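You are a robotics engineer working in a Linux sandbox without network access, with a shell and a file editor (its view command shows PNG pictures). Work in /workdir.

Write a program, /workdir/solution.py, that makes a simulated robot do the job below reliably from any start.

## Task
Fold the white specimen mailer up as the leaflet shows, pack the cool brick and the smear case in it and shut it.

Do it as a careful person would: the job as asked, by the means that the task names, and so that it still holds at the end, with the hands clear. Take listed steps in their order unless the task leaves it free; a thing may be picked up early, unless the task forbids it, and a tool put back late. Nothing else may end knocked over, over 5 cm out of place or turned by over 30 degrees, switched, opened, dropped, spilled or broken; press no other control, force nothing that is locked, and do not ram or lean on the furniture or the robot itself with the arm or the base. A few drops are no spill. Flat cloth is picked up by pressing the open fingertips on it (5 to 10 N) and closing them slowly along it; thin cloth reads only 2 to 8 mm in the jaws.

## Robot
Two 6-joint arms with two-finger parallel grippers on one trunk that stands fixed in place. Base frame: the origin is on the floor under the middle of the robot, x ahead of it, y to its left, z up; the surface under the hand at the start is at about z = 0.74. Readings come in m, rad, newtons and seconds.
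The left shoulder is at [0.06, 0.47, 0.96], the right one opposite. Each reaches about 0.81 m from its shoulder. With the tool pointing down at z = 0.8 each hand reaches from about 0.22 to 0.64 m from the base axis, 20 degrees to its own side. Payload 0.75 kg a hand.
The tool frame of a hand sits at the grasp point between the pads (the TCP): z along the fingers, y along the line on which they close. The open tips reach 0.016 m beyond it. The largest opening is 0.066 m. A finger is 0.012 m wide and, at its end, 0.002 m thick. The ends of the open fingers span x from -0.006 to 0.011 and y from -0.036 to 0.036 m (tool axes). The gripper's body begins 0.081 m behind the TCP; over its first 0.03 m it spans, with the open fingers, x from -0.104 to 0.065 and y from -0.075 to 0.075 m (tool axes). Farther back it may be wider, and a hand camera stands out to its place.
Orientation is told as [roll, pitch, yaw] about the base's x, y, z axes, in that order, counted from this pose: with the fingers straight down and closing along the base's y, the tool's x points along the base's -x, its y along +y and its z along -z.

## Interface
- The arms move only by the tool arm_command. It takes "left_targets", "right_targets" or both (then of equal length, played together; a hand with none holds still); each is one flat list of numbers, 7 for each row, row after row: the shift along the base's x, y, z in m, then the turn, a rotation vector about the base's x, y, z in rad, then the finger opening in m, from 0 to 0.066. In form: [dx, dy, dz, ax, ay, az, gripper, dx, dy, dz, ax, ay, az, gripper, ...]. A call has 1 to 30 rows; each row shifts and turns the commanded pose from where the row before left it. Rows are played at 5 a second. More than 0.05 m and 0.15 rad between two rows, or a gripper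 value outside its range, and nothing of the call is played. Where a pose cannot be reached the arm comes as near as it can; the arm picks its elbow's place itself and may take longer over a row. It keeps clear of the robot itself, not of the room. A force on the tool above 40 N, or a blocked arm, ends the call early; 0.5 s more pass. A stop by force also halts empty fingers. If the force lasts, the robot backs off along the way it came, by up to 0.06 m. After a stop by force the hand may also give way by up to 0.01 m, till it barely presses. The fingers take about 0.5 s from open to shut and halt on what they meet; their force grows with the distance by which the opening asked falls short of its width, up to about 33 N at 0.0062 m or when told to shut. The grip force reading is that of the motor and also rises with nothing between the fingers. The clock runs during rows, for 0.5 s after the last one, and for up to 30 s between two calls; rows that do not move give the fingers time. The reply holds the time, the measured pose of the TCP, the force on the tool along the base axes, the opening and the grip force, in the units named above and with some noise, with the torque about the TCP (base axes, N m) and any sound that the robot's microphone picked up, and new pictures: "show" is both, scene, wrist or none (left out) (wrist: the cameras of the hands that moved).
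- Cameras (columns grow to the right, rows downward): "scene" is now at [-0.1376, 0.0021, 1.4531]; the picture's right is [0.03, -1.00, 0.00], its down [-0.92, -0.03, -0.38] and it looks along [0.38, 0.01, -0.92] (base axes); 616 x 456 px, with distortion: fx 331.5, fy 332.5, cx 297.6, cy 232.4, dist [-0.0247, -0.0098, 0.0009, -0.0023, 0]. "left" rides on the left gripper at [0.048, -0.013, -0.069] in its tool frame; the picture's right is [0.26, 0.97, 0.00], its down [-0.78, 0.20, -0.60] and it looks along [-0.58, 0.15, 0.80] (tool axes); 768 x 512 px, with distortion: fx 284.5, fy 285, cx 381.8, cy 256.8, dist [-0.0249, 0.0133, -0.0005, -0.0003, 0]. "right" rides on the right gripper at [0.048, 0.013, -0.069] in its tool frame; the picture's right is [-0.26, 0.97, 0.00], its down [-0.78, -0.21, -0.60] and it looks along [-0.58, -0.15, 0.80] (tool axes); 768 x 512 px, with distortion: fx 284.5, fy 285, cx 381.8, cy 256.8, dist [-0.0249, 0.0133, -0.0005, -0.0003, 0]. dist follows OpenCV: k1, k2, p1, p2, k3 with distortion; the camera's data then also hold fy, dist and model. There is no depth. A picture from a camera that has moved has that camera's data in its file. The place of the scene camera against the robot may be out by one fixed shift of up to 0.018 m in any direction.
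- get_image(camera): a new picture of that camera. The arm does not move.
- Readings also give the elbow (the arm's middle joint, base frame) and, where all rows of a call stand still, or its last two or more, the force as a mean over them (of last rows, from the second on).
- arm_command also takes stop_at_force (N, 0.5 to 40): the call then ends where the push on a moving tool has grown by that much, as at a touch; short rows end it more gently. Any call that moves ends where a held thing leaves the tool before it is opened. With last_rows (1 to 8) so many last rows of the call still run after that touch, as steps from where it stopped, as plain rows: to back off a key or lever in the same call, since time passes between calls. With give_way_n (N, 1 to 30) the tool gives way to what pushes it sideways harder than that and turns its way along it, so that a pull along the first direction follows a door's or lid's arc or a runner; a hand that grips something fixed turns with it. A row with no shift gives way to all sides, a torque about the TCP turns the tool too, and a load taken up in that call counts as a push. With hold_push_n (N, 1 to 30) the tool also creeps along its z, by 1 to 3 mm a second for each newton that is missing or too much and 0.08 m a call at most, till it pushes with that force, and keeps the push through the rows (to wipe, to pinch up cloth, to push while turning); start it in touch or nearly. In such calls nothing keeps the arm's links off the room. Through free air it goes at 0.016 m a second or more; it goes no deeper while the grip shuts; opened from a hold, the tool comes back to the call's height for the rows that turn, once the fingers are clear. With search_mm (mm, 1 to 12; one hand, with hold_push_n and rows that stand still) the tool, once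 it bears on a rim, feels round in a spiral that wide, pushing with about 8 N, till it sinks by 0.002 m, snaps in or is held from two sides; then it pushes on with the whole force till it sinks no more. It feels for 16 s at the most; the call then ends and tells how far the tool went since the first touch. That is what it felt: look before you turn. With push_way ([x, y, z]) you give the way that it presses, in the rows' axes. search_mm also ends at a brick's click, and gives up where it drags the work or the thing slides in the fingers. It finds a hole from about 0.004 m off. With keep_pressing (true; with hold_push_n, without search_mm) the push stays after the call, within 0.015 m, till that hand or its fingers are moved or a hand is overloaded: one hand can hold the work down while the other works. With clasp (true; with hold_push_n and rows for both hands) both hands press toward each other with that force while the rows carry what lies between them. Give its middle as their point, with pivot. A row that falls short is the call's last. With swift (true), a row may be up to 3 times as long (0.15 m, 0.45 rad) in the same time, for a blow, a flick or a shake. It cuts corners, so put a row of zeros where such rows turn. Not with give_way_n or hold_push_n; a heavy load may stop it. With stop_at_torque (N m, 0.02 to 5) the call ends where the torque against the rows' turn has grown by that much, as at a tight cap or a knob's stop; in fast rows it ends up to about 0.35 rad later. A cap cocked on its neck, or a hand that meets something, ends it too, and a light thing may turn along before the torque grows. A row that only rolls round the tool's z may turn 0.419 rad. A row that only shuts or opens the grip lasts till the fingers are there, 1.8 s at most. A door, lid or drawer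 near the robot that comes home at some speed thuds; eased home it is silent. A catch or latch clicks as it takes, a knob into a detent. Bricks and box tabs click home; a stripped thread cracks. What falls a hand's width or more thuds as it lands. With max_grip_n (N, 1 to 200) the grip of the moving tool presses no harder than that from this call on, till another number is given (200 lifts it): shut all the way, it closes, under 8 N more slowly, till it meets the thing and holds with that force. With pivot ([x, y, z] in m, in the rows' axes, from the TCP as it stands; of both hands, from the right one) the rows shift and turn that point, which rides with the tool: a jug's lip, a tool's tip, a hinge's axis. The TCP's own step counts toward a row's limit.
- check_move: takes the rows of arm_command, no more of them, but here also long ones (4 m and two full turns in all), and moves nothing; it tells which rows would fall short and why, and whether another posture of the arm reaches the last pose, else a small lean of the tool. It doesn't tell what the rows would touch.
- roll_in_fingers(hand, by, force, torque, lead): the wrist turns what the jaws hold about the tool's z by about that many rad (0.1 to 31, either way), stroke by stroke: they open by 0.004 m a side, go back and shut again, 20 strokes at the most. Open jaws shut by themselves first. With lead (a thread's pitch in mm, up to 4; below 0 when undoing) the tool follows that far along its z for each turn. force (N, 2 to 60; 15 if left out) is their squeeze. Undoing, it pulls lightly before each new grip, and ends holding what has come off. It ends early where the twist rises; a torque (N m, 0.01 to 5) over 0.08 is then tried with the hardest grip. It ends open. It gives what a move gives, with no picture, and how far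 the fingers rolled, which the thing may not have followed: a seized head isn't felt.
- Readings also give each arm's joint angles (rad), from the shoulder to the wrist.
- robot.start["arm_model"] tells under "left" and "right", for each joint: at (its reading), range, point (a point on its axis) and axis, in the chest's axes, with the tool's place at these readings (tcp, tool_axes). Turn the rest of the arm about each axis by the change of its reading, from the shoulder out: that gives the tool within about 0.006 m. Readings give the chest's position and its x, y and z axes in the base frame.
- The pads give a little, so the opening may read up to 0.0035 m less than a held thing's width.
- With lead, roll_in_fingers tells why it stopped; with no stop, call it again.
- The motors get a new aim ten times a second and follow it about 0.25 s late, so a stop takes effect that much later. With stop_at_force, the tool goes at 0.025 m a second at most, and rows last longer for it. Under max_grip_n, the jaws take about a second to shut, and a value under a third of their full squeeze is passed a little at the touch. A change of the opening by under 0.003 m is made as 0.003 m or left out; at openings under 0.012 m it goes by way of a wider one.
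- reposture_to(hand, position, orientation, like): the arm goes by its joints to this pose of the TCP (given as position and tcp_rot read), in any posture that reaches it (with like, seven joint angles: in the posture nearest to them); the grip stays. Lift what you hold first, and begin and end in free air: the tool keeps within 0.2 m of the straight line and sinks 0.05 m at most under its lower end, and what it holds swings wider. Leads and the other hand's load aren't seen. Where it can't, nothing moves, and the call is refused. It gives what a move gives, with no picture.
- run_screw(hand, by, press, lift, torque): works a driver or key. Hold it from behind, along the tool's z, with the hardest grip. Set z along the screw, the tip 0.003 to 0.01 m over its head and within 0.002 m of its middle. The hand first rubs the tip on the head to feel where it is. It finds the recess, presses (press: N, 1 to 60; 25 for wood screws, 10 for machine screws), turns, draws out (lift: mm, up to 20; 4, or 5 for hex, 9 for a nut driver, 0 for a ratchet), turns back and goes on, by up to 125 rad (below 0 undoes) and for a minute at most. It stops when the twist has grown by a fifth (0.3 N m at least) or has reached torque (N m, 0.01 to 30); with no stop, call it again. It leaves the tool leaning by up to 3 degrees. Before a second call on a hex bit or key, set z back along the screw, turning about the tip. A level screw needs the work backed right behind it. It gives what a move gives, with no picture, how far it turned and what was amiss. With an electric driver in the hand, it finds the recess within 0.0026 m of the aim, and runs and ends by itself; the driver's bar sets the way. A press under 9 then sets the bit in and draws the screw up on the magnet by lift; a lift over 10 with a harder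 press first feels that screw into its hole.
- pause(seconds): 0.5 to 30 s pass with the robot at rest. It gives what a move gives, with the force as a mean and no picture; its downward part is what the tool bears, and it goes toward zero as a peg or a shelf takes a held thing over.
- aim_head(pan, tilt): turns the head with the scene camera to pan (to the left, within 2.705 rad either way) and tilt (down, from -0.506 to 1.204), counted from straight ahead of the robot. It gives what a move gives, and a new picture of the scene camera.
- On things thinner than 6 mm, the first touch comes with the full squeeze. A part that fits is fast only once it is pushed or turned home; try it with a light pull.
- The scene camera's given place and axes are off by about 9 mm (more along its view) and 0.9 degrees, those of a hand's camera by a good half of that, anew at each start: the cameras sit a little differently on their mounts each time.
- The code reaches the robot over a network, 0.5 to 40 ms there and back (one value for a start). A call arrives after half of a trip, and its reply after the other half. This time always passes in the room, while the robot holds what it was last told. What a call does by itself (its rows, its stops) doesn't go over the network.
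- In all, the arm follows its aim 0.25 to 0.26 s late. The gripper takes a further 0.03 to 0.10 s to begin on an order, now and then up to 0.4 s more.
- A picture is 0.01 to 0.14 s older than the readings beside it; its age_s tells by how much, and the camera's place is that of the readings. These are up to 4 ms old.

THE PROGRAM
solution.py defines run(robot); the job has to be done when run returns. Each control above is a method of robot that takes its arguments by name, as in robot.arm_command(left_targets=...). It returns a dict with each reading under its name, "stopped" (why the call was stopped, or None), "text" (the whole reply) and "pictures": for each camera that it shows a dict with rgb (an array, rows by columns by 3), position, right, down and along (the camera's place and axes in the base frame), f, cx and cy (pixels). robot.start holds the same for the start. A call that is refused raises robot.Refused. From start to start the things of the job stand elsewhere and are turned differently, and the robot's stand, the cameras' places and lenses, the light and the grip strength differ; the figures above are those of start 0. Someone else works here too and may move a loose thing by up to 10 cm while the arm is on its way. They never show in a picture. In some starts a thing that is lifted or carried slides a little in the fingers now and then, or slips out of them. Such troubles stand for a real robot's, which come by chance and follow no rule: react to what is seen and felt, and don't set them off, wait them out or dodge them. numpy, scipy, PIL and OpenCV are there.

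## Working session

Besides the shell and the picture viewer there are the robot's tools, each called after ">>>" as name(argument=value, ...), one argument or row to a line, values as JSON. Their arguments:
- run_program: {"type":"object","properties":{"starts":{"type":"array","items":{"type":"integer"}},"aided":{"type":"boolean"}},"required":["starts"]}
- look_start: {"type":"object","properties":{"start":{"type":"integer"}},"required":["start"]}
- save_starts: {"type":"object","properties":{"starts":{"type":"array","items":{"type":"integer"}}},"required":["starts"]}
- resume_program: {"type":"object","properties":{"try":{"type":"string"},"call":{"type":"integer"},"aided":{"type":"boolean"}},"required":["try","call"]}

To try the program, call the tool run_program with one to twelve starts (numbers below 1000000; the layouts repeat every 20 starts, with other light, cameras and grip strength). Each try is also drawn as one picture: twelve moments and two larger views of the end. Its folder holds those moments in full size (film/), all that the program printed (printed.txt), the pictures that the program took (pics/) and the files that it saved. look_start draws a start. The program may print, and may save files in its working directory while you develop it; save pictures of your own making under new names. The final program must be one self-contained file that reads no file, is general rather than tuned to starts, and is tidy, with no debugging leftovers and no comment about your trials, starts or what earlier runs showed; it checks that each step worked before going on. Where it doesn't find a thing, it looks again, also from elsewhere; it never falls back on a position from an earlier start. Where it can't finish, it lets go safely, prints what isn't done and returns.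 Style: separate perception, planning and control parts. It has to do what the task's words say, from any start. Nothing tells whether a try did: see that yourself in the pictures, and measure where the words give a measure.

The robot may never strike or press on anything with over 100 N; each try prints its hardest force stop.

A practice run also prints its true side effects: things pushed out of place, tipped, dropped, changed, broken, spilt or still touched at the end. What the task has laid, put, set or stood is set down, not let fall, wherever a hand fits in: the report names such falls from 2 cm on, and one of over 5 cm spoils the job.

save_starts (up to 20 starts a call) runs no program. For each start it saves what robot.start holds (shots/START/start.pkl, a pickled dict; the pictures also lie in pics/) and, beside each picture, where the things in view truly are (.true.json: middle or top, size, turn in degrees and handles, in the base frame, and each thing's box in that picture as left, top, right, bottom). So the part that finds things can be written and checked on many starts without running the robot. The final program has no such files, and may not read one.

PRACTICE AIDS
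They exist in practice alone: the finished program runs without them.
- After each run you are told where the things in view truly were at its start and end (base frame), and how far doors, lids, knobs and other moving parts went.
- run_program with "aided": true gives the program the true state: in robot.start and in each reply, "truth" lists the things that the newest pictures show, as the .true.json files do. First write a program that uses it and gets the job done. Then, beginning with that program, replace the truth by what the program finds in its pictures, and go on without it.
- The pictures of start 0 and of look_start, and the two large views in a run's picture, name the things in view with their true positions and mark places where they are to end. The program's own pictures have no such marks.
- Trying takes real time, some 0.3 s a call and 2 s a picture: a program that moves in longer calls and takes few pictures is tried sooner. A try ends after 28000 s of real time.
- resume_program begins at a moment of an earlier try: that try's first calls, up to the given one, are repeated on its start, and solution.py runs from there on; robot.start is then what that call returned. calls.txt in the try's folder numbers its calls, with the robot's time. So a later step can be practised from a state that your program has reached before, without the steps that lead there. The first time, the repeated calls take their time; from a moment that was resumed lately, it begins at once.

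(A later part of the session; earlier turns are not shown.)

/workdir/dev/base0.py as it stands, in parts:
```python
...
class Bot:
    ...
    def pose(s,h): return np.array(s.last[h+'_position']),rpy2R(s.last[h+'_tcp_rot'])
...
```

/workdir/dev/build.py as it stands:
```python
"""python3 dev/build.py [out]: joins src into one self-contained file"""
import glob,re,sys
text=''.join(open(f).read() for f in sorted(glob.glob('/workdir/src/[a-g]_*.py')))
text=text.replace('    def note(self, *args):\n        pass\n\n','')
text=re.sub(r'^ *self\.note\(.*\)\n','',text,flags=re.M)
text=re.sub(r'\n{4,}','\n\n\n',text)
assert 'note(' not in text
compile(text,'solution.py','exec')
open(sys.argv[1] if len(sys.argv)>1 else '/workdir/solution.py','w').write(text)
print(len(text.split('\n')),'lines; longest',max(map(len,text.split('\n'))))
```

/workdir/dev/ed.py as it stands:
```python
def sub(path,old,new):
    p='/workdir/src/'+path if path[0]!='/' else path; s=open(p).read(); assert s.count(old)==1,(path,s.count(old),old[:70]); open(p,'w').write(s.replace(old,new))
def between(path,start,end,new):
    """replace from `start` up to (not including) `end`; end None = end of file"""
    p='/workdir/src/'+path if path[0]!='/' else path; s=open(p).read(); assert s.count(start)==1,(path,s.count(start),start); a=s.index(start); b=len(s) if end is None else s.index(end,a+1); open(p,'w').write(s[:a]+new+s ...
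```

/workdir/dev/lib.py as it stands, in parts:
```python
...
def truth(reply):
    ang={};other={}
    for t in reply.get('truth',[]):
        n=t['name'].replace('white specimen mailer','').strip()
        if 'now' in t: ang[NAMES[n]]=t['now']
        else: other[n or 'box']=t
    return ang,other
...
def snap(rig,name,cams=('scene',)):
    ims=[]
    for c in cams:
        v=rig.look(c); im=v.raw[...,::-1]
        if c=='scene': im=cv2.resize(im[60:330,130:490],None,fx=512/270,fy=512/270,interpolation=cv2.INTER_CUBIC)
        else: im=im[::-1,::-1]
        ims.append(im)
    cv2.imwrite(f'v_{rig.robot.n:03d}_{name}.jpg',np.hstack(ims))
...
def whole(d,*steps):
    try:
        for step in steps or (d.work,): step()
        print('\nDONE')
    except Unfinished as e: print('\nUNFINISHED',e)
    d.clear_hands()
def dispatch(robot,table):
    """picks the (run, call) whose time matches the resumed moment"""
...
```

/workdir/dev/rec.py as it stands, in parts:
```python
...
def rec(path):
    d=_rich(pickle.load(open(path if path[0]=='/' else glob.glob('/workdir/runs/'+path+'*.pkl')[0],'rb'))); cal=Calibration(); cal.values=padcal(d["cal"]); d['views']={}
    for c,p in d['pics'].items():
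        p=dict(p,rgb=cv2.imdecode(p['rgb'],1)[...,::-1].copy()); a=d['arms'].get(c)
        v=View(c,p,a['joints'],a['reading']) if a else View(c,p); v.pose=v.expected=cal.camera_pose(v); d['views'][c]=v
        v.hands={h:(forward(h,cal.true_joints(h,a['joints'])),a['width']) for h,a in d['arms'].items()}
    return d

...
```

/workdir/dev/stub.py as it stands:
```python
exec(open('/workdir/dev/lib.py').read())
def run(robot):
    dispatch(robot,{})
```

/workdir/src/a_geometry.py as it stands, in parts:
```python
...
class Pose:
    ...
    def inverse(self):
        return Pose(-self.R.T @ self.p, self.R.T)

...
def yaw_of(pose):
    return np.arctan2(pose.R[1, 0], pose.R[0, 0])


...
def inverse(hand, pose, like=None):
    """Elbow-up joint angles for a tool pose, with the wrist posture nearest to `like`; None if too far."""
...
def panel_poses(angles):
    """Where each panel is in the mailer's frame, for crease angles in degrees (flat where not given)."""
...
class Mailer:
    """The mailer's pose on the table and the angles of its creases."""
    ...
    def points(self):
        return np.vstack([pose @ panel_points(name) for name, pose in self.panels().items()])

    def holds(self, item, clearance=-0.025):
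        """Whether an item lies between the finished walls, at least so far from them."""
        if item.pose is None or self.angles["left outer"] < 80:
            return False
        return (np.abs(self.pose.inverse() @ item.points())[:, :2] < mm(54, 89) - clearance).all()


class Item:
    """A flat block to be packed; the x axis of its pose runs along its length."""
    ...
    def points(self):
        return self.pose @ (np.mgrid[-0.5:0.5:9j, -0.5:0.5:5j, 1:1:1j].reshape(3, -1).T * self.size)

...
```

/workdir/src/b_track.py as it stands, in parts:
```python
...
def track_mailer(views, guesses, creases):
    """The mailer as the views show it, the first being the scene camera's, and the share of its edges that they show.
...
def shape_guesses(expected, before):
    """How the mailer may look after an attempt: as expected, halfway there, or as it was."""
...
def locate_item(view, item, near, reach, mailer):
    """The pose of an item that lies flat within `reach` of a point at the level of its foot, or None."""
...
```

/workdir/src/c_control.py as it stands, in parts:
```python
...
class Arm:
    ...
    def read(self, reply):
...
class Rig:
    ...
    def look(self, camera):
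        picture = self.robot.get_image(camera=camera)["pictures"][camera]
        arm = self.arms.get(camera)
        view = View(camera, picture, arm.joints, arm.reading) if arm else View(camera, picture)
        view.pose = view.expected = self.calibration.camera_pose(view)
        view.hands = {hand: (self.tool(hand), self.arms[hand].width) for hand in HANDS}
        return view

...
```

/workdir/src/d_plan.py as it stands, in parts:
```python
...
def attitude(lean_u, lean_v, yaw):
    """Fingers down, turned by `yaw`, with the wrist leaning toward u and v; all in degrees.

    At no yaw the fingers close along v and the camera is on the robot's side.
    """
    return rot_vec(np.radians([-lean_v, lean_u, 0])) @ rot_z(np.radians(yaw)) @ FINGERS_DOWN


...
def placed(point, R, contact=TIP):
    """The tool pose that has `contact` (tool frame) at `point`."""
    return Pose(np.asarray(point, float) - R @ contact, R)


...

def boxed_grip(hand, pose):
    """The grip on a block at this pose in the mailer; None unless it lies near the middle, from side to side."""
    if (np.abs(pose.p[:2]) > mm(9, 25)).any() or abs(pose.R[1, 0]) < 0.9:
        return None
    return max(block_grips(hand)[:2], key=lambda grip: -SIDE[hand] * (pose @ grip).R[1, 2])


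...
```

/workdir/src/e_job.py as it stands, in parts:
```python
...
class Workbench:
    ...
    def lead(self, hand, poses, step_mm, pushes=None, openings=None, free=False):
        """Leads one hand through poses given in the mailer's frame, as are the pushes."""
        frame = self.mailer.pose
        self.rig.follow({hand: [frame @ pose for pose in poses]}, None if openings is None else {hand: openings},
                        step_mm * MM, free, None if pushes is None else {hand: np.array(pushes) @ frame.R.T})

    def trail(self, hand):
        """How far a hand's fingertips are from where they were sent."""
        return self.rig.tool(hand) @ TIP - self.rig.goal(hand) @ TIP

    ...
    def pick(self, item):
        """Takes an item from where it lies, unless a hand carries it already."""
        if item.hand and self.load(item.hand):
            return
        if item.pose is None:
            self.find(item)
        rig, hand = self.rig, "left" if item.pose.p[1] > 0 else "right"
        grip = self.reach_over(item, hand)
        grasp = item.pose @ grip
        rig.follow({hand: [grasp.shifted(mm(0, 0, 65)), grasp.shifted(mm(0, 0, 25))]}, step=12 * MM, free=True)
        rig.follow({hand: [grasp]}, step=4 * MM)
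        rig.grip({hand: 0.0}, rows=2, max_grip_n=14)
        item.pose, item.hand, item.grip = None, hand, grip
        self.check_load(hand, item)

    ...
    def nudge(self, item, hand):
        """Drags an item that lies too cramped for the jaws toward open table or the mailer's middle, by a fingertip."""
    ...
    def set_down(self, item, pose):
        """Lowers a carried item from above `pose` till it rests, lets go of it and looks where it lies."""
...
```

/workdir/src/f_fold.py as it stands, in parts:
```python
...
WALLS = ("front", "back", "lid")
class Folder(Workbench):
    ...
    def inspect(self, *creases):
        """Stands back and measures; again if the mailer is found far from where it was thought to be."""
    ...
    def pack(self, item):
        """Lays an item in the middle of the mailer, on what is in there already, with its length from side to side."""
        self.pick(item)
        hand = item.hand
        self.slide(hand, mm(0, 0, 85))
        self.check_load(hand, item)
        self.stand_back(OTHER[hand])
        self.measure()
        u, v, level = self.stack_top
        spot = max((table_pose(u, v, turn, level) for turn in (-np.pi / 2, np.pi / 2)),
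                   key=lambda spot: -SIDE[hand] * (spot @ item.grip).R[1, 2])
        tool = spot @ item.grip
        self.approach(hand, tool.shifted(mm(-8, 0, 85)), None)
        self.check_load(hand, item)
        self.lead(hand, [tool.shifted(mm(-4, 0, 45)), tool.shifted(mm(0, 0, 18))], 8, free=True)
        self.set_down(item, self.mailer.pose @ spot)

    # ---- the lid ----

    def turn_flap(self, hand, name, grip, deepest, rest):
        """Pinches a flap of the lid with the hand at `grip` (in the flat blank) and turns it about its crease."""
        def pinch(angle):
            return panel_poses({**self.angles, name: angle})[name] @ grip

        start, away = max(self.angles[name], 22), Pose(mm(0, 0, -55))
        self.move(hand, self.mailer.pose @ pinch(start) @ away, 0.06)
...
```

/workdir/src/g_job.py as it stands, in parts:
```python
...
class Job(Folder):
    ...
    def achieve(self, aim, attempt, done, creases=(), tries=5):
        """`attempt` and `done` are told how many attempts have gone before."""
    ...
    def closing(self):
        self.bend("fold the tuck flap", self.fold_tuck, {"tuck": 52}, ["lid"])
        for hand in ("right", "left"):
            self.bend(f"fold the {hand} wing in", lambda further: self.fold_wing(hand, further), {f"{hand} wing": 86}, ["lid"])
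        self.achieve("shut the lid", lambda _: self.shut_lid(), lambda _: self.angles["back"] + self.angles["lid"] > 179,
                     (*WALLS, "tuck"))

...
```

```bash
cd /workdir && python3 - <<'E'
exec(open('dev/ed.py').read())
sub('f_fold.py','''        self.set_down(item, self.mailer.pose @ spot)

    # ---- the lid ----
''','''        self.set_down(item, self.mailer.pose @ spot)

    def blocks_lid(self, item):
        """Looks whether the uppermost item has slid up to a wall, where the lid's flaps go in."""
        foot = self.mailer.pose @ (self.stack_top - (0, 0, item.size[2]))
        item.pose = locate_item(self.rig.look("scene"), item, foot, 0.06, self.mailer)
        return self.mailer.holds(item) and not self.mailer.holds(item, 4 * MM)

    # ---- the lid ----
''')
sub('g_job.py','''        self.achieve("shut the lid",''','''        top = self.items[-1]
        with suppress(Unfinished):
            self.achieve(f"move the {top.name} off the wall", lambda _: self.nudge(top, nearer_hand(top)),
                         lambda _: not self.blocks_lid(top), WALLS, tries=3)
        top.pose = None
        self.achieve("shut the lid",''')
sub('e_job.py','''        rig, hand = self.rig, "left" if item.pose.p[1] > 0 else "right"
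''','''        rig, hand = self.rig, nearer_hand(item)
''')
sub('d_plan.py','''def boxed_grip(hand, pose):''','''def nearer_hand(item):
    return "left" if item.pose.p[1] > 0 else "right"


def boxed_grip(hand, pose):''')
E
cat dev/rec.py; cat > /tmp/t.py <<'E'
import sys,os
os.chdir('/tmp')
exec(open('/workdir/dev/rec.py').read())
for run in sorted(glob.glob('/workdir/runs/118_*')):
    fs=sorted(glob.glob(run+'/m_*.pkl')); d=rec(fs[-2]); V=[d['views'][c] for c in ('scene','left','right')]
    m0=Mailer(d['prior']['pose'],d['prior']['angles']); m,cert=track_mailer(V,shape_guesses(m0,d['before']),list(d['creases']))
    it=Item("smear case", "red", mm(84, 40, 16)); out=[]
    for v in V:
        it.pose=locate_item(v,it,m.pose@mm(-1,0,18.8),0.06,m)
        if it.pose is None: out.append(None); continue
        P=m.pose.inverse()@it.pose; out.append(((P.p[:2]*1000).round(),round(np.degrees(yaw_of(P))),(mm(54,89)-np.abs(m.pose.inverse()@it.points())[:,:2].max(0)).round(3)*1000))
    print(run[-3:],*out)
E
python3 /tmp/t.py
```

```text
import os; os.chdir('/tmp')
exec(open('/workdir/dev/lib.py').read())
def rec(path):
    d=_rich(pickle.load(open(path if path[0]=='/' else glob.glob('/workdir/runs/'+path+'*.pkl')[0],'rb'))); cal=Calibration(); cal.values=padcal(d["cal"]); d['views']={}
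    for c,p in d['pics'].items():
        p=dict(p,rgb=cv2.imdecode(p['rgb'],1)[...,::-1].copy()); a=d['arms'].get(c)
        v=View(c,p,a['joints'],a['reading']) if a else View(c,p); v.pose=v.expected=cal.camera_pose(v); d['views'][c]=v
        v.hands={h:(forward(h,cal.true_joints(h,a['joints'])),a['width']) for h,a in d['arms'].items()}
    return d

def overlay(v,m,zoom=1,radius=2):
    im=cv2.resize(v.raw[...,::-1],None,fx=zoom,fy=zoom,interpolation=cv2.INTER_CUBIC); e=Edges(v,m); off,ok=e.search(radius)
    for p,k,l in zip(e.pixels,ok,e.line): cv2.circle(im,tuple(np.int32(((p+0.5)*zoom-0.5)*16)),20,((255,0,255) if l else (0,255,0)) if k else (0,0,255),-1,cv2.LINE_AA,4)
    return im
410 (array([-2.,  2.]), -89, array([32., 44.])) (array([-1.,  2.]), -89, array([33., 45.])) (array([-1., -1.]), -89, array([32., 46.]))
411 (array([-29.,  -6.]), -85, array([ 1., 40.])) (array([ 1., -1.]), -90, array([33., 46.])) (array([ 2., -2.]), -90, array([32., 45.]))
412 (array([-29.,   0.]), -90, array([ 5., 47.])) (array([-1.,  1.]), -90, array([33., 46.])) (array([-1.,  0.]), -90, array([33., 47.]))
413 (array([-23.,  -3.]), -80, array([ 4., 41.])) (array([ 0., -0.]), -90, array([33., 47.])) (array([-0., -1.]), 85, array([31., 44.]))
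414 (array([-1., -3.]), 87, array([31., 43.])) (array([ 1., -3.]), -88, array([32., 44.])) (array([ 0., -4.]), -88, array([33., 42.]))
415 (array([-2.,  4.]), -89, array([32., 43.])) (array([1., 3.]), -89, array([32., 44.])) (array([1., 3.]), 86, array([30., 43.]))
416 (array([-20.,   4.]), -79, array([ 7., 39.])) (array([1., 5.]), -89, array([32., 42.])) (array([1., 4.]), -89, array([32., 43.]))
417 (array([-29.,   9.]), 84, array([ 1., 36.])) (array([0., 4.]), -90, array([34., 43.])) (array([-0.,  3.]), 89, array([33., 44.]))
418 (array([-29.,   4.]), -90, array([ 5., 43.])) (array([2., 3.]), -90, array([32., 44.])) (array([3., 5.]), -90, array([31., 42.]))
419 (array([-4.,  3.]), -91, array([29., 44.])) (array([-2.,  3.]), -91, array([31., 44.])) (array([-2.,  2.]), -91, array([31., 45.]))
422 (array([-21.,   6.]), 84, array([ 9., 39.])) (array([-0.,  5.]), -90, array([34., 42.])) (array([-0.,  5.]), 86, array([31., 41.]))
428 (array([-10.,  31.]), 83, array([19., 14.])) (array([-7., 30.]), 83, array([22., 15.])) (array([-10.,  31.]), -91, array([23., 16.]))
```

```bash
cd /workdir && python3 - <<'E'
exec(open('dev/ed.py').read())
sub('f_fold.py','''locate_item(self.rig.look("scene"), item, foot, 0.06''','''locate_item(self.rig.look("left"), item, foot, 0.06''')
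E
cat > solution.py <<'E'
exec(open('/workdir/dev/lib.py').read())
def part(d):
    hand='right'; s=SIDE[hand]; R=attitude(0,90*s,0); lid=panel_poses(d.angles)['lid']
    def pad(v,z,opening): return lid@placed(mm(178,s*v,z),R,TIP+(0,np.sign(R[2,1])*opening*MM/2,0))
    for knots in ([(105, 28, 60), (92, 34, 60), (78, 36, 56), (64,34.5,50.5)],[(59.3,34,48.7)],[(54.7,33.5,46.8)], [(50, 33, 45)], [(36, 31, 38)]):
            d.lead(hand,[pad(*row) for row in knots],5,openings=[row[2]*MM for row in knots])
            snap(d.rig,'w',('scene','right')); d.rig.look('scene'); A,O=truth(d.rig.robot.last)
            print(knots[-1],'RW',A.get('right wing'),'lid',A.get('lid'),'box',O['box']['centre'],O['box'].get('tilt'),O['box']['yaw'],'case',O.get('smear case',{}).get('centre'),'F',d.rig.arms[hand].force,d.rig.arms['left'].force,'trail',(d.trail(hand)*1000).round(1))
def run(robot):
    dispatch(robot,{('118_start428',554):part})
E
```

```text
(no output)
```

>>> resume_program(
  try="118_start428",
  call=554,
  aided=true,
)

```text
start 428: the program ran to its end; ended at 1327 s after 21 calls; force stops 0; side effects: post box lid is still touched; post box right dust is still touched; post box left side is still touched; post box left inner is still touched; picture: runs/124_start428/film.png
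truly, at the start (base frame, m): white specimen mailer middle [0.27, -0.028, 0.741], turned -74.0 degrees; cool brick middle [0.23, 0.35, 0.748], turned -82.0 degrees; white specimen mailer inside top [0.274, -0.026, 0.743], turned -74.0 degrees; smear case middle [0.459, -0.21, 0.748], turned -139.0 degrees; white specimen mailer right back ear middle [0.384, -0.119, 0.741], turned to 0.0 degrees (shut 90.0, open 0.0); white specimen mailer right outer wall middle [0.305, -0.15, 0.741], turned to -0.0 degrees (shut 90.0, open 0.0); white specimen mailer right wall top middle [0.314, -0.181, 0.741], turned to 0.0 degrees (shut 90.0, open 0.0); white specimen mailer back wall middle [0.352, -0.004, 0.741], turned to -0.0 degrees (shut 90.0, open 0.0); white specimen mailer left lid wing middle [0.403, 0.124, 0.741], turned to 0.0 degrees (shut 90.0, open 0.0); white specimen mailer right inner wall middle [0.323, -0.212, 0.741], turned to 0.0 degrees (shut 90.0, open 0.0); white specimen mailer left back ear middle [0.317, 0.111, 0.741], turned to 0.0 degrees (shut 90.0, open 0.0); white specimen mailer right lid wing middle [0.463, -0.085, 0.741], turned to 0.0 degrees (shut 90.0, open 0.0); white specimen mailer right front ear middle [0.222, -0.166, 0.741], turned to -0.0 degrees (shut 90.0, open 0.0); white specimen mailer lid middle [0.433, 0.019, 0.741], turned to -0.0 degrees (shut 90.0, open 0.0); white specimen mailer front wall middle [0.188, -0.051, 0.741], turned to 0.0 degrees (shut 90.0, open 0.0); white specimen mailer left inner wall middle [0.217, 0.157, 0.741], turned to 0.0 degrees (shut 90.0, open 0.0)
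truly, at the end (base frame, m): white specimen mailer middle [0.401, -0.006, 0.742], turned -88.0 degrees; cool brick middle [0.401, -0.006, 0.751], turned 92.0 degrees; white specimen mailer inside top [0.405, -0.006, 0.743], turned -88.0 degrees; smear case middle [0.399, -0.001, 0.768], turned -87.0 degrees; white specimen mailer right lid wing middle [0.481, -0.075, 0.854], turned to 134.0 degrees (shut 90.0, open 0.0); white specimen mailer left front ear middle [0.365, 0.088, 0.769], turned to 89.5 degrees (shut 90.0, open 0.0); white specimen mailer left wall top middle [0.397, 0.089, 0.799], turned to 93.3 degrees (shut 90.0, open 0.0); white specimen mailer left outer wall middle [0.397, 0.093, 0.771], turned to 89.8 degrees (shut 90.0, open 0.0); white specimen mailer left inner wall middle [0.397, 0.086, 0.771], turned to 87.2 degrees (shut 90.0, open 0.0); white specimen mailer left back ear middle [0.429, 0.09, 0.769], turned to 89.5 degrees (shut 90.0, open 0.0); white specimen mailer lid middle [0.49, -0.002, 0.844], turned to -35.3 degrees (shut 90.0, open 0.0); white specimen mailer tuck flap middle [0.51, -0.001, 0.912], turned to 62.5 degrees (shut 90.0, open 0.0); white specimen mailer front wall middle [0.344, -0.008, 0.77], turned to 89.5 degrees (shut 90.0, open 0.0); white specimen mailer right wall top middle [0.405, -0.101, 0.799], turned to 92.6 degrees (shut 90.0, open 0.0); white specimen mailer back wall middle [0.458, -0.004, 0.771], turned to 89.8 degrees (shut 90.0, open 0.0); white specimen mailer right inner wall middle [0.405, -0.097, 0.771], turned to 86.7 degrees (shut 90.0, open 0.0)
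truly, parts that move: white specimen mailer right back ear turns from 90 (shut) to 0 (open) degrees: 0 at the start, 0 to 0 on the way, 0 at the end; white specimen mailer right outer wall turns from 90 (shut) to 0 (open) degrees: -0 at the start, -0 to 89.5 on the way, 89.5 at the end; white specimen mailer right wall top turns from 90 (shut) to 0 (open) degrees: 0 at the start, 0 to 92.6 on the way, 92.6 at the end; white specimen mailer back wall turns from 90 (shut) to 0 (open) degrees: -0 at the start, -0 to 89.9 on the way, 89.8 at the end; white specimen mailer left lid wing turns from 90 (shut) to 0 (open) degrees: 0 at the start, 0 to 0 on the way, -0 at the end; white specimen mailer right inner wall turns from 90 (shut) to 0 (open) degrees: 0 at the start, 0 to 86.7 on the way, 86.7 at the end; white specimen mailer left back ear turns from 90 (shut) to 0 (open) degrees: 0 at the start, 0 to 89.5 on the way, 89.5 at the end; white specimen mailer right lid wing turns from 90 (shut) to 0 (open) degrees: 0 at the start, 0 to 134 on the way, 134 at the end
resumed ('118_start428', 554)
(64, 34.5, 50.5) RW 120.6 lid -33.8 box [0.398, -0.007, 0.742] 1 -90.0 case [0.397, -0.002, 0.769] F [-2.7 -3.3  2.5] [0.5 1.  9.7] trail [ 5.6 -4.8  3.4]
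(59.3, 34, 48.7) RW 128.1 lid -34.4 box [0.398, -0.007, 0.742] 0 -90.0 case [0.397, -0.002, 0.768] F [-3.6 -4.3  2.8] [-0.6  1.4  9.1] trail [ 4.8 -3.6  3.1]
(54.7, 33.5, 46.8) RW 132.3 lid -34.4 box [0.398, -0.007, 0.742] 0 -90.0 case [0.397, -0.002, 0.768] F [-4.7 -3.   2. ] [-0.1  2.4  8.9] trail [ 3.9 -3.1  4. ]
(50, 33, 45) RW 122.1 lid -38.7 box [0.398, -0.007, 0.741] 0 -90.0 case [0.397, -0.002, 0.768] F [-3.4 -2.1  2.5] [-0.5  0.6  9. ] trail [-1.   2.2  3.4]
 <571 rslip>(36, 31, 38) RW 134.0 lid -35.3 box [0.401, -0.006, 0.742] 0 -88.0 case [0.399, -0.001, 0.768] F [-4.4 -3.2  2.5] [-2.1  2.9 10.2] trail [ 2.5 -0.8  0.9]
```

```bash
cd /workdir && cat > solution.py <<'E'
exec(open('/workdir/dev/lib.py').read())
def part(d):
    top=d.items[-1]
    d.stack_top=mm(-1,45,34.8)
    print('blocks',d.blocks_lid(top),d.B.inverse()@top.pose.p*1000)
    d.stack_top=mm(-10,48,34.8)
    d.nudge(top,nearer_hand(top)); d.inspect(*WALLS); snap(d.rig,'a',('scene','left'))
    d.stack_top=mm(-1,4,34.8)
    print('blocks',d.blocks_lid(top),d.B.inverse()@top.pose.p*1000)
    shut=d.shut_lid
    def s2():
        snap(d.rig,'b',('scene','left')); shut()
    d.shut_lid=s2
    whole(d,d.closing)
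def run(robot):
    dispatch(robot,{('118_start428',594):part})
E
```

```text
(no output)
```

>>> resume_program(
  try="118_start428",
  call=594,
)

```text
start 428: the program ran to its end; ended at 1529 s after 67 calls; force stops 0; side effects: none; picture: runs/125_start428/film.png
truly, at the start (base frame, m): white specimen mailer middle [0.27, -0.028, 0.741], turned -74.0 degrees; cool brick middle [0.23, 0.35, 0.748], turned -82.0 degrees; white specimen mailer inside top [0.274, -0.026, 0.743], turned -74.0 degrees; smear case middle [0.459, -0.21, 0.748], turned -139.0 degrees; white specimen mailer right back ear middle [0.384, -0.119, 0.741], turned to 0.0 degrees (shut 90.0, open 0.0); white specimen mailer right outer wall middle [0.305, -0.15, 0.741], turned to -0.0 degrees (shut 90.0, open 0.0); white specimen mailer right wall top middle [0.314, -0.181, 0.741], turned to 0.0 degrees (shut 90.0, open 0.0); white specimen mailer back wall middle [0.352, -0.004, 0.741], turned to -0.0 degrees (shut 90.0, open 0.0); white specimen mailer left lid wing middle [0.403, 0.124, 0.741], turned to 0.0 degrees (shut 90.0, open 0.0); white specimen mailer right inner wall middle [0.323, -0.212, 0.741], turned to 0.0 degrees (shut 90.0, open 0.0); white specimen mailer left back ear middle [0.317, 0.111, 0.741], turned to 0.0 degrees (shut 90.0, open 0.0); white specimen mailer right lid wing middle [0.463, -0.085, 0.741], turned to 0.0 degrees (shut 90.0, open 0.0); white specimen mailer right front ear middle [0.222, -0.166, 0.741], turned to -0.0 degrees (shut 90.0, open 0.0); white specimen mailer lid middle [0.433, 0.019, 0.741], turned to -0.0 degrees (shut 90.0, open 0.0); white specimen mailer front wall middle [0.188, -0.051, 0.741], turned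 to 0.0 degrees (shut 90.0, open 0.0); white specimen mailer left inner wall middle [0.217, 0.157, 0.741], turned to 0.0 degrees (shut 90.0, open 0.0)
truly, at the end (base frame, m): white specimen mailer middle [0.395, -0.005, 0.741], turned -90.0 degrees; white specimen mailer right wall top middle [0.396, -0.1, 0.799], turned to 92.4 degrees (shut 90.0, open 0.0); white specimen mailer left wall top middle [0.394, 0.09, 0.799], turned to 91.4 degrees (shut 90.0, open 0.0); white specimen mailer left front ear middle [0.362, 0.09, 0.769], turned to 89.5 degrees (shut 90.0, open 0.0); white specimen mailer right outer wall middle [0.396, -0.103, 0.771], turned to 89.5 degrees (shut 90.0, open 0.0); white specimen mailer left outer wall middle [0.394, 0.094, 0.771], turned to 89.6 degrees (shut 90.0, open 0.0); white specimen mailer right inner wall middle [0.396, -0.096, 0.771], turned to 86.9 degrees (shut 90.0, open 0.0); white specimen mailer left inner wall middle [0.394, 0.087, 0.771], turned to 88.6 degrees (shut 90.0, open 0.0); white specimen mailer left lid wing middle [0.395, 0.083, 0.776], turned to 88.2 degrees (shut 90.0, open 0.0); white specimen mailer right lid wing middle [0.396, -0.091, 0.776], turned to 91.5 degrees (shut 90.0, open 0.0)
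truly, parts that move: white specimen mailer right back ear turns from 90 (shut) to 0 (open) degrees: 0 at the start, 0 to 0 on the way, 0 at the end; white specimen mailer right outer wall turns from 90 (shut) to 0 (open) degrees: -0 at the start, -0 to 90.5 on the way, 89.5 at the end; white specimen mailer right wall top turns from 90 (shut) to 0 (open) degrees: 0 at the start, 0 to 93.7 on the way, 92.4 at the end; white specimen mailer back wall turns from 90 (shut) to 0 (open) degrees: -0 at the start, -0 to 91.3 on the way, 91.1 at the end; white specimen mailer left lid wing turns from 90 (shut) to 0 (open) degrees: 0 at the start, 0 to 159.2 on the way, 88.2 at the end; white specimen mailer right inner wall turns from 90 (shut) to 0 (open) degrees: 0 at the start, 0 to 87.7 on the way, 86.9 at the end; white specimen mailer left back ear turns from 90 (shut) to 0 (open) degrees: 0 at the start, 0 to 89.5 on the way, 89.5 at the end; white specimen mailer right lid wing turns from 90 (shut) to 0 (open) degrees: 0 at the start, 0 to 95.2 on the way, 91.5 at the end
resumed ('118_start428', 594)
blocks False [-6.97 29.59 18.8 ]
 #597 0mm 0°; z 1.3, #606 392 -1 1° front=90 back=91 lid=-37;blocks False [-11.5   41.89  18.8 ]

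@610 shut lid: z -0.9, #639 392 -1 1° front=89 back=92 lid=83 tuck=86;
@639 shut lid AGAIN: z -0.7, #659 392 -1 1° front=89 back=92 lid=90 tuck=86;
DONE
```

```bash
cd /workdir && python3 - <<'E'
exec(open('dev/ed.py').read())
sub('f_fold.py','''not self.mailer.holds(item, 4 * MM)''','''not self.mailer.holds(item, 12 * MM)''')
E
ls runs/125_start428
```

```text
calls.txt
film
film.png
i_597.pkl
log.pkl
m_606.pkl
m_639.pkl
m_659.pkl
pics
printed.txt
solution.py
states.pkl
v_608_a.jpg
v_612_b.jpg
v_641_b.jpg
```

>>> resume_program(
  try="118_start428",
  call=594,
)

```text
start 428: the program ran to its end; ended at 1510 s after 56 calls; force stops 0; side effects: none; picture: runs/126_start428/film.png
truly, at the start (base frame, m): white specimen mailer middle [0.27, -0.028, 0.741], turned -74.0 degrees; cool brick middle [0.23, 0.35, 0.748], turned -82.0 degrees; white specimen mailer inside top [0.274, -0.026, 0.743], turned -74.0 degrees; smear case middle [0.459, -0.21, 0.748], turned -139.0 degrees; white specimen mailer right back ear middle [0.384, -0.119, 0.741], turned to 0.0 degrees (shut 90.0, open 0.0); white specimen mailer right outer wall middle [0.305, -0.15, 0.741], turned to -0.0 degrees (shut 90.0, open 0.0); white specimen mailer right wall top middle [0.314, -0.181, 0.741], turned to 0.0 degrees (shut 90.0, open 0.0); white specimen mailer back wall middle [0.352, -0.004, 0.741], turned to -0.0 degrees (shut 90.0, open 0.0); white specimen mailer left lid wing middle [0.403, 0.124, 0.741], turned to 0.0 degrees (shut 90.0, open 0.0); white specimen mailer right inner wall middle [0.323, -0.212, 0.741], turned to 0.0 degrees (shut 90.0, open 0.0); white specimen mailer left back ear middle [0.317, 0.111, 0.741], turned to 0.0 degrees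 (shut 90.0, open 0.0); white specimen mailer right lid wing middle [0.463, -0.085, 0.741], turned to 0.0 degrees (shut 90.0, open 0.0); white specimen mailer right front ear middle [0.222, -0.166, 0.741], turned to -0.0 degrees (shut 90.0, open 0.0); white specimen mailer lid middle [0.433, 0.019, 0.741], turned to -0.0 degrees (shut 90.0, open 0.0); white specimen mailer front wall middle [0.188, -0.051, 0.741], turned to 0.0 degrees (shut 90.0, open 0.0); white specimen mailer left inner wall middle [0.217, 0.157, 0.741], turned to 0.0 degrees (shut 90.0, open 0.0)
truly, at the end (base frame, m): white specimen mailer middle [0.395, -0.003, 0.741], turned -90.0 degrees; white specimen mailer left wall top middle [0.395, 0.092, 0.799], turned to 91.9 degrees (shut 90.0, open 0.0); white specimen mailer right wall top middle [0.396, -0.098, 0.799], turned to 92.4 degrees (shut 90.0, open 0.0); white specimen mailer left front ear middle [0.363, 0.092, 0.77], turned to 89.5 degrees (shut 90.0, open 0.0); white specimen mailer left outer wall middle [0.395, 0.095, 0.771], turned to 89.5 degrees (shut 90.0, open 0.0); white specimen mailer right outer wall middle [0.396, -0.102, 0.771], turned to 89.5 degrees (shut 90.0, open 0.0); white specimen mailer left inner wall middle [0.395, 0.088, 0.771], turned to 87.4 degrees (shut 90.0, open 0.0); white specimen mailer left lid wing middle [0.395, 0.082, 0.776], turned to 93.9 degrees (shut 90.0, open 0.0); white specimen mailer right inner wall middle [0.396, -0.095, 0.771], turned to 86.9 degrees (shut 90.0, open 0.0); white specimen mailer right lid wing middle [0.396, -0.09, 0.776], turned to 91.6 degrees (shut 90.0, open 0.0)
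truly, parts that move: white specimen mailer right back ear turns from 90 (shut) to 0 (open) degrees: 0 at the start, 0 to 0 on the way, 0 at the end; white specimen mailer right outer wall turns from 90 (shut) to 0 (open) degrees: -0 at the start, -0 to 90.2 on the way, 89.5 at the end; white specimen mailer right wall top turns from 90 (shut) to 0 (open) degrees: 0 at the start, 0 to 92.4 on the way, 92.4 at the end; white specimen mailer back wall turns from 90 (shut) to 0 (open) degrees: -0 at the start, -0 to 91.3 on the way, 91.3 at the end; white specimen mailer left lid wing turns from 90 (shut) to 0 (open) degrees: 0 at the start, 0 to 93.9 on the way, 93.9 at the end; white specimen mailer right inner wall turns from 90 (shut) to 0 (open) degrees: 0 at the start, 0 to 86.9 on the way, 86.9 at the end; white specimen mailer left back ear turns from 90 (shut) to 0 (open) degrees: 0 at the start, 0 to 89.5 on the way, 89.5 at the end; white specimen mailer right lid wing turns from 90 (shut) to 0 (open) degrees: 0 at the start, 0 to 93 on the way, 91.6 at the end
resumed ('118_start428', 594)
blocks False [-6.22 29.57 18.8 ]
 #597 0mm 0°; z 1.3, #606 392 1 1° front=90 back=91 lid=-37;blocks True [-10.04  41.86  18.8 ]

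@610 move smear case off wall: #612 2mm 9°; z 0.3, #620 392 1 1° front=89 back=91 lid=-37;
@621 shut lid: z -0.7, #648 393 1 1° front=89 back=92 lid=90 tuck=86;
DONE
```

```bash
cd /workdir && python3 -c "
import cv2,glob,numpy as np
cv2.imwrite('/tmp/a.png',np.vstack([cv2.imread(f) for f in sorted(glob.glob('runs/126_start428/v_*.jpg'))]))"
```

```text
(no output)
```

View /tmp/a.png

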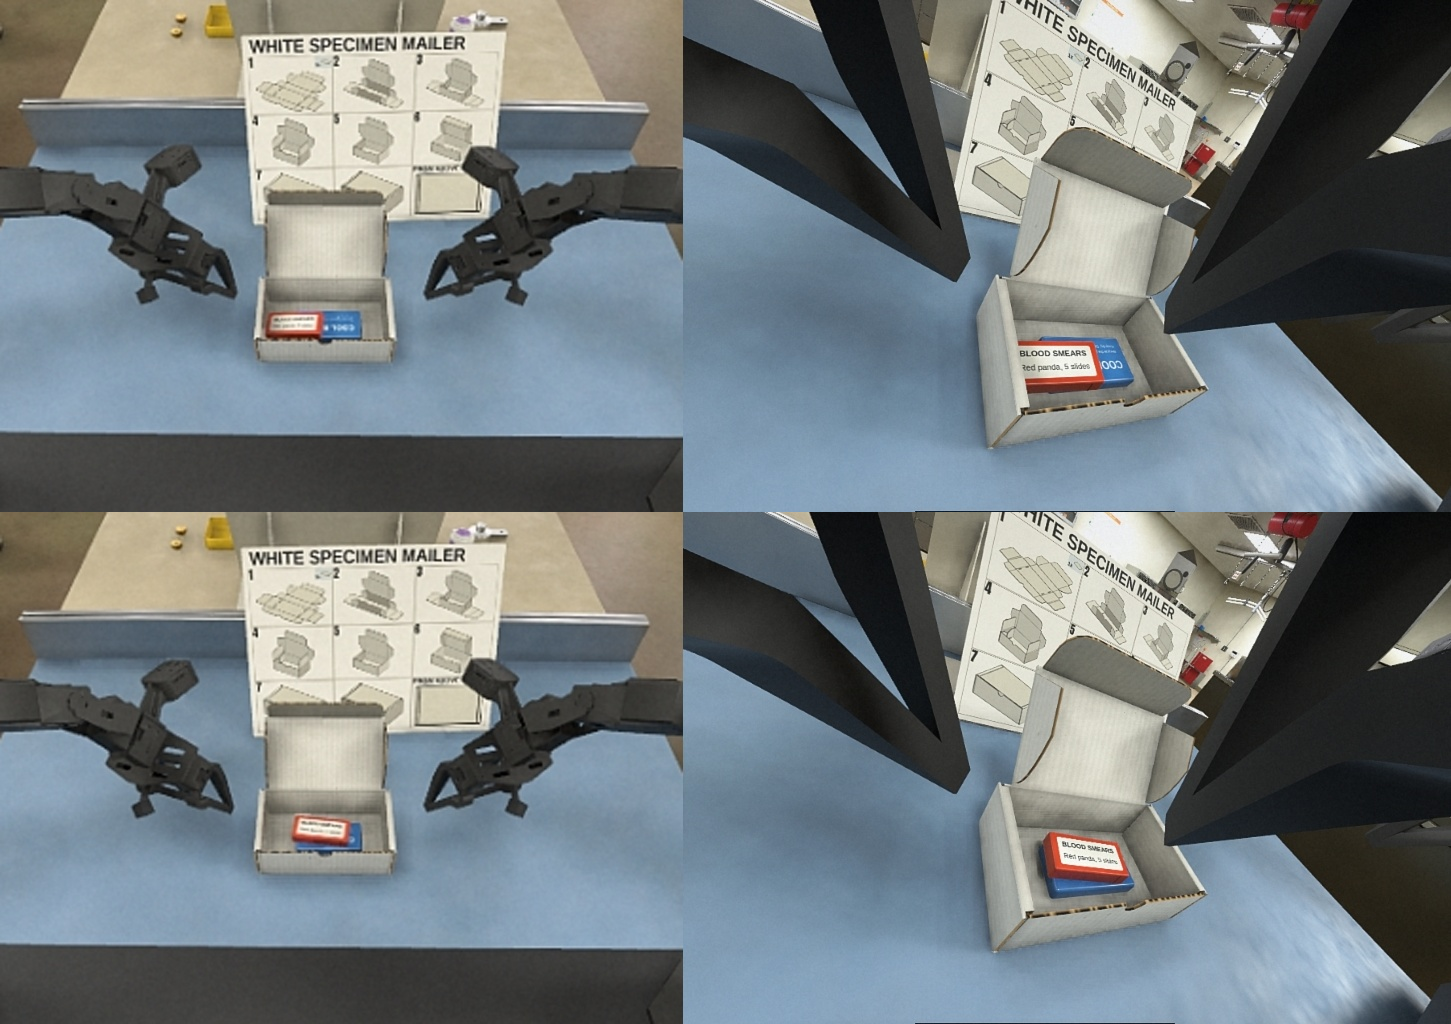

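```bash
cd /workdir && cp -r src snaps/s085 && cp dev/stub.py solution.py && python3 dev/dry.py 2>&1 | grep -E "hand|platform|leaflet|table|margin|pitch|reach |dry|Error|line|UNF|DONE" | tail -12; python3 dev/build.py && cp solution.py snaps/solution_127.py && (python3 -m pyflakes solution.py 2>&1 | head); grep -nE "open\(|pickle|imwrite|truth|print\(" solution.py; sed -n 1,40p solution.py
```

```text
  File "solution.py", line 3, in run
  File "<string>", line 186, in dispatch
  File "<string>", line 174, in whole
  File "/workdir/src/g_job.py", line 91, in work
  File "/workdir/src/g_job.py", line 78, in closing
    self.achieve(f"move the {top.name} off the wall", lambda _: self.nudge(top, nearer_hand(top)),
  File "<string>", line 159, in achieve
  File "/workdir/src/g_job.py", line 21, in achieve
  File "/workdir/src/g_job.py", line 79, in <lambda>
  File "/workdir/src/f_fold.py", line 478, in blocks_lid
  File "/workdir/src/b_track.py", line 292, in locate_item
AttributeError: 'NoneType' object has no attribute 'top_view'
2462 lines; longest 130
python3.13: No module named pyflakes
2377:                print(f"Setback while trying to {aim}: {setback}")
2458:        print("The mailer is folded, packed and shut.")
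2460:        print(f"Not done: could not {aim}, nor what comes after it.")
"""Folds the specimen mailer, packs the cool brick and the smear case, and shuts the lid."""
import re
from contextlib import suppress
from functools import cached_property, lru_cache
from itertools import product, takewhile

import cv2
import numpy as np
from scipy.optimize import least_squares
from scipy.spatial import ConvexHull
from scipy.spatial.transform import Rotation

# ======================================================================================
# Geometry: frames, the arms, the hands and the mailer
# ======================================================================================

MM = 0.001
HANDS = ("left", "right")
SIDE = {"left": 1, "right": -1}
OTHER = {"left": "right", "right": "left"}
TABLE_Z = 0.74
PLATFORM_FRONT, PLATFORM_TOP = 0.201, 0.848                            # the robot's own deck, with a margin
LEAFLET_FOOT, LEAFLET_LEAN, LEAFLET_TOP = 0.60, np.radians(29), 1.02   # the hands stay on this side of the leaflet
OPEN = 0.066
TIP = np.array([3.5 * MM, 0, 16.5 * MM])
TIP_EDGES, TIP_THICKNESS = (-2 * MM, 9 * MM), 1.5 * MM


class Setback(Exception):
    """An attempt went wrong in a way that another attempt may mend."""


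class Unfinished(Exception):
    """A step of the job could not be done."""


def mm(*values):
    return np.array(values, float) * MM
```

>>> run_program(
  starts=[500,501,502,503,504,505,506,507,508,509],
)

```text
start 500: the program ran to its end; ended at 1476 s after 617 calls; force stops 0; side effects: none; picture: runs/127_start500/film.png
truly, at the start (base frame, m): white specimen mailer middle [0.3, -0.054, 0.741], turned -112.0 degrees; cool brick middle [0.323, 0.256, 0.748], turned 3.0 degrees; white specimen mailer inside top [0.304, -0.055, 0.743], turned -112.0 degrees; smear case middle [0.269, -0.364, 0.748], turned 124.0 degrees; white specimen mailer right back ear middle [0.334, -0.196, 0.741], turned to 0.0 degrees (shut 90.0, open 0.0); white specimen mailer right lid wing middle [0.419, -0.217, 0.741], turned to 0.0 degrees (shut 90.0, open 0.0); white specimen mailer back wall middle [0.38, -0.085, 0.741], turned to -0.0 degrees (shut 90.0, open 0.0); white specimen mailer right outer wall middle [0.253, -0.172, 0.741], turned to -0.0 degrees (shut 90.0, open 0.0); white specimen mailer lid middle [0.458, -0.116, 0.741], turned to -0.0 degrees (shut 90.0, open 0.0); white specimen mailer right wall top middle [0.241, -0.202, 0.741], turned to 0.0 degrees (shut 90.0, open 0.0); white specimen mailer right inner wall middle [0.229, -0.232, 0.741], turned to 0.0 degrees (shut 90.0, open 0.0); white specimen mailer tuck flap middle [0.532, -0.146, 0.741], turned to -0.0 degrees (shut 90.0, open 0.0); white specimen mailer left front ear middle [0.266, 0.089, 0.741], turned to -0.0 degrees (shut 90.0, open 0.0); white specimen mailer left outer wall middle [0.347, 0.065, 0.741], turned to -0.0 degrees (shut 90.0, open 0.0); white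 specimen mailer left wall top middle [0.359, 0.095, 0.741], turned to 0.0 degrees (shut 90.0, open 0.0); white specimen mailer front wall middle [0.221, -0.022, 0.741], turned to 0.0 degrees (shut 90.0, open 0.0)
truly, at the end (base frame, m): white specimen mailer middle [0.391, -0.007, 0.741], turned -90.0 degrees; white specimen mailer right wall top middle [0.39, -0.102, 0.799], turned to 90.8 degrees (shut 90.0, open 0.0); white specimen mailer left wall top middle [0.391, 0.088, 0.799], turned to 91.4 degrees (shut 90.0, open 0.0); white specimen mailer left front ear middle [0.359, 0.088, 0.77], turned to 89.5 degrees (shut 90.0, open 0.0); white specimen mailer right outer wall middle [0.39, -0.105, 0.771], turned to 89.5 degrees (shut 90.0, open 0.0); white specimen mailer left outer wall middle [0.391, 0.092, 0.771], turned to 89.5 degrees (shut 90.0, open 0.0); white specimen mailer right inner wall middle [0.391, -0.098, 0.771], turned to 88.5 degrees (shut 90.0, open 0.0); white specimen mailer left inner wall middle [0.391, 0.085, 0.771], turned to 87.9 degrees (shut 90.0, open 0.0); white specimen mailer right lid wing middle [0.391, -0.093, 0.776], turned to 92.3 degrees (shut 90.0, open 0.0); white specimen mailer left lid wing middle [0.392, 0.079, 0.776], turned to 92.3 degrees (shut 90.0, open 0.0)
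truly, parts that move: white specimen mailer right back ear turns from 90 (shut) to 0 (open) degrees: 0 at the start, -46.2 to 152.1 on the way, 89.5 at the end; white specimen mailer right lid wing turns from 90 (shut) to 0 (open) degrees: 0 at the start, -5 to 156.4 on the way, 92.3 at the end; white specimen mailer back wall turns from 90 (shut) to 0 (open) degrees: -0 at the start, -0 to 91.3 on the way, 91.2 at the end; white specimen mailer right outer wall turns from 90 (shut) to 0 (open) degrees: -0 at the start, -0 to 90.5 on the way, 89.5 at the end; white specimen mailer lid turns from 90 (shut) to 0 (open) degrees: -0 at the start, -54.3 to 91.2 on the way, 91.2 at the end; white specimen mailer right wall top turns from 90 (shut) to 0 (open) degrees: 0 at the start, 0 to 99.2 on the way, 90.8 at the end; white specimen mailer right inner wall turns from 90 (shut) to 0 (open) degrees: 0 at the start, 0 to 109.5 on the way, 88.5 at the end; white specimen mailer tuck flap turns from 90 (shut) to 0 (open) degrees: -0 at the start, -0 to 117.3 on the way, 88.4 at the end
Setback while trying to pack the cool brick: the cool brick is not in the jaws
The mailer is folded, packed and shut.

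start 501: the program ran to its end; ended at 1410 s after 593 calls; force stops 0; side effects: none; picture: runs/127_start501/film.png
truly, at the start (base frame, m): white specimen mailer middle [0.3, 0.05, 0.741], turned -122.0 degrees; cool brick middle [0.316, 0.365, 0.748], turned -10.0 degrees; white specimen mailer inside top [0.304, 0.048, 0.743], turned -122.0 degrees; smear case middle [0.269, -0.205, 0.748], turned 66.0 degrees; white specimen mailer right back ear middle [0.307, -0.096, 0.741], turned to 0.0 degrees (shut 90.0, open 0.0); white specimen mailer right outer wall middle [0.232, -0.058, 0.741], turned to -0.0 degrees (shut 90.0, open 0.0); white specimen mailer right wall top middle [0.215, -0.085, 0.741], turned to 0.0 degrees (shut 90.0, open 0.0); white specimen mailer right inner wall middle [0.198, -0.112, 0.741], turned to 0.0 degrees (shut 90.0, open 0.0); white specimen mailer back wall middle [0.373, 0.004, 0.741], turned to -0.0 degrees (shut 90.0, open 0.0); white specimen mailer right lid wing middle [0.386, -0.133, 0.741], turned to 0.0 degrees (shut 90.0, open 0.0); white specimen mailer lid middle [0.443, -0.041, 0.741], turned to -0.0 degrees (shut 90.0, open 0.0); white specimen mailer front wall middle [0.228, 0.096, 0.741], turned to 0.0 degrees (shut 90.0, open 0.0); white specimen mailer left inner wall middle [0.403, 0.212, 0.741], turned to 0.0 degrees (shut 90.0, open 0.0); white specimen mailer tuck flap middle [0.511, -0.084, 0.741], turned to -0.0 degrees (shut 90.0, open 0.0); white specimen mailer left back ear middle [0.436, 0.106, 0.741], turned to 0.0 degrees (shut 90.0, open 0.0); white specimen mailer left wall top middle [0.386, 0.185, 0.741], turned to 0.0 degrees (shut 90.0, open 0.0)
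truly, at the end (base frame, m): white specimen mailer right wall top middle [0.388, -0.096, 0.799], turned to 92.1 degrees (shut 90.0, open 0.0); white specimen mailer left wall top middle [0.388, 0.095, 0.799], turned to 91.5 degrees (shut 90.0, open 0.0); white specimen mailer left front ear middle [0.356, 0.095, 0.77], turned to 89.5 degrees (shut 90.0, open 0.0); white specimen mailer right outer wall middle [0.388, -0.099, 0.771], turned to 89.5 degrees (shut 90.0, open 0.0); white specimen mailer left outer wall middle [0.388, 0.098, 0.771], turned to 89.5 degrees (shut 90.0, open 0.0); white specimen mailer right inner wall middle [0.388, -0.092, 0.771], turned to 87.2 degrees (shut 90.0, open 0.0); white specimen mailer right lid wing middle [0.389, -0.088, 0.776], turned to 89.2 degrees (shut 90.0, open 0.0); white specimen mailer left inner wall middle [0.388, 0.091, 0.771], turned to 87.8 degrees (shut 90.0, open 0.0); white specimen mailer left lid wing middle [0.388, 0.086, 0.776], turned to 90.3 degrees (shut 90.0, open 0.0)
truly, parts that move: white specimen mailer right back ear turns from 90 (shut) to 0 (open) degrees: 0 at the start, -68.7 to 154.9 on the way, 89.5 at the end; white specimen mailer right outer wall turns from 90 (shut) to 0 (open) degrees: -0 at the start, -0 to 90.5 on the way, 89.5 at the end; white specimen mailer right wall top turns from 90 (shut) to 0 (open) degrees: 0 at the start, 0 to 99.5 on the way, 92.1 at the end; white specimen mailer right inner wall turns from 90 (shut) to 0 (open) degrees: 0 at the start, 0 to 110.5 on the way, 87.2 at the end; white specimen mailer back wall turns from 90 (shut) to 0 (open) degrees: -0 at the start, -0 to 91.3 on the way, 91.3 at the end; white specimen mailer right lid wing turns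 from 90 (shut) to 0 (open) degrees: 0 at the start, -4.5 to 166.6 on the way, 89.2 at the end; white specimen mailer lid turns from 90 (shut) to 0 (open) degrees: -0 at the start, -42.9 to 91.2 on the way, 91.2 at the end; white specimen mailer front wall turns from 90 (shut) to 0 (open) degrees: 0 at the start, 0 to 147.5 on the way, 89.2 at the end
The mailer is folded, packed and shut.

start 502: the program ran to its end; ended at 1542 s after 615 calls; force stops 0; side effects: none; picture: runs/127_start502/film.png
truly, at the start (base frame, m): white specimen mailer middle [0.336, -0.038, 0.741], turned -115.0 degrees; cool brick middle [0.499, 0.292, 0.748], turned -20.0 degrees; white specimen mailer inside top [0.339, -0.04, 0.743], turned -115.0 degrees; smear case middle [0.372, -0.388, 0.748], turned -65.0 degrees; white specimen mailer right back ear middle [0.361, -0.183, 0.741], turned to 0.0 degrees (shut 90.0, open 0.0); white specimen mailer right lid wing middle [0.444, -0.209, 0.741], turned to 0.0 degrees (shut 90.0, open 0.0); white specimen mailer right wall top middle [0.268, -0.183, 0.741], turned to 0.0 degrees (shut 90.0, open 0.0); white specimen mailer right outer wall middle [0.282, -0.154, 0.741], turned to -0.0 degrees (shut 90.0, open 0.0); white specimen mailer right inner wall middle [0.255, -0.212, 0.741], turned to 0.0 degrees (shut 90.0, open 0.0); white specimen mailer back wall middle [0.413, -0.075, 0.741], turned to -0.0 degrees (shut 90.0, open 0.0); white specimen mailer lid middle [0.489, -0.11, 0.741], turned to -0.0 degrees (shut 90.0, open 0.0); white specimen mailer right front ear middle [0.209, -0.112, 0.741], turned to -0.0 degrees (shut 90.0, open 0.0); white specimen mailer left front ear middle [0.31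, 0.106, 0.741], turned to -0.0 degrees (shut 90.0, open 0.0); white specimen mailer tuck flap middle [0.562, -0.144, 0.741], turned to -0.0 degrees (shut 90.0, open 0.0); white specimen mailer front wall middle [0.258, -0.002, 0.741], turned to 0.0 degrees (shut 90.0, open 0.0); white specimen mailer left outer wall middle [0.389, 0.077, 0.741], turned to -0.0 degrees (shut 90.0, open 0.0)
truly, at the end (base frame, m): white specimen mailer middle [0.401, -0.003, 0.741], turned -91.0 degrees; white specimen mailer right wall top middle [0.399, -0.098, 0.799], turned to 91.9 degrees (shut 90.0, open 0.0); white specimen mailer left wall top middle [0.403, 0.092, 0.799], turned to 92.2 degrees (shut 90.0, open 0.0); white specimen mailer right outer wall middle [0.399, -0.102, 0.771], turned to 89.5 degrees (shut 90.0, open 0.0); white specimen mailer left front ear middle [0.371, 0.092, 0.77], turned to 89.5 degrees (shut 90.0, open 0.0); white specimen mailer right inner wall middle [0.399, -0.095, 0.771], turned to 87.4 degrees (shut 90.0, open 0.0); white specimen mailer left outer wall middle [0.403, 0.095, 0.771], turned to 89.5 degrees (shut 90.0, open 0.0); white specimen mailer right lid wing middle [0.4, -0.089, 0.776], turned to 92.5 degrees (shut 90.0, open 0.0); white specimen mailer left inner wall middle [0.403, 0.088, 0.771], turned to 87.1 degrees (shut 90.0, open 0.0); white specimen mailer left lid wing middle [0.403, 0.083, 0.776], turned to 93.1 degrees (shut 90.0, open 0.0)
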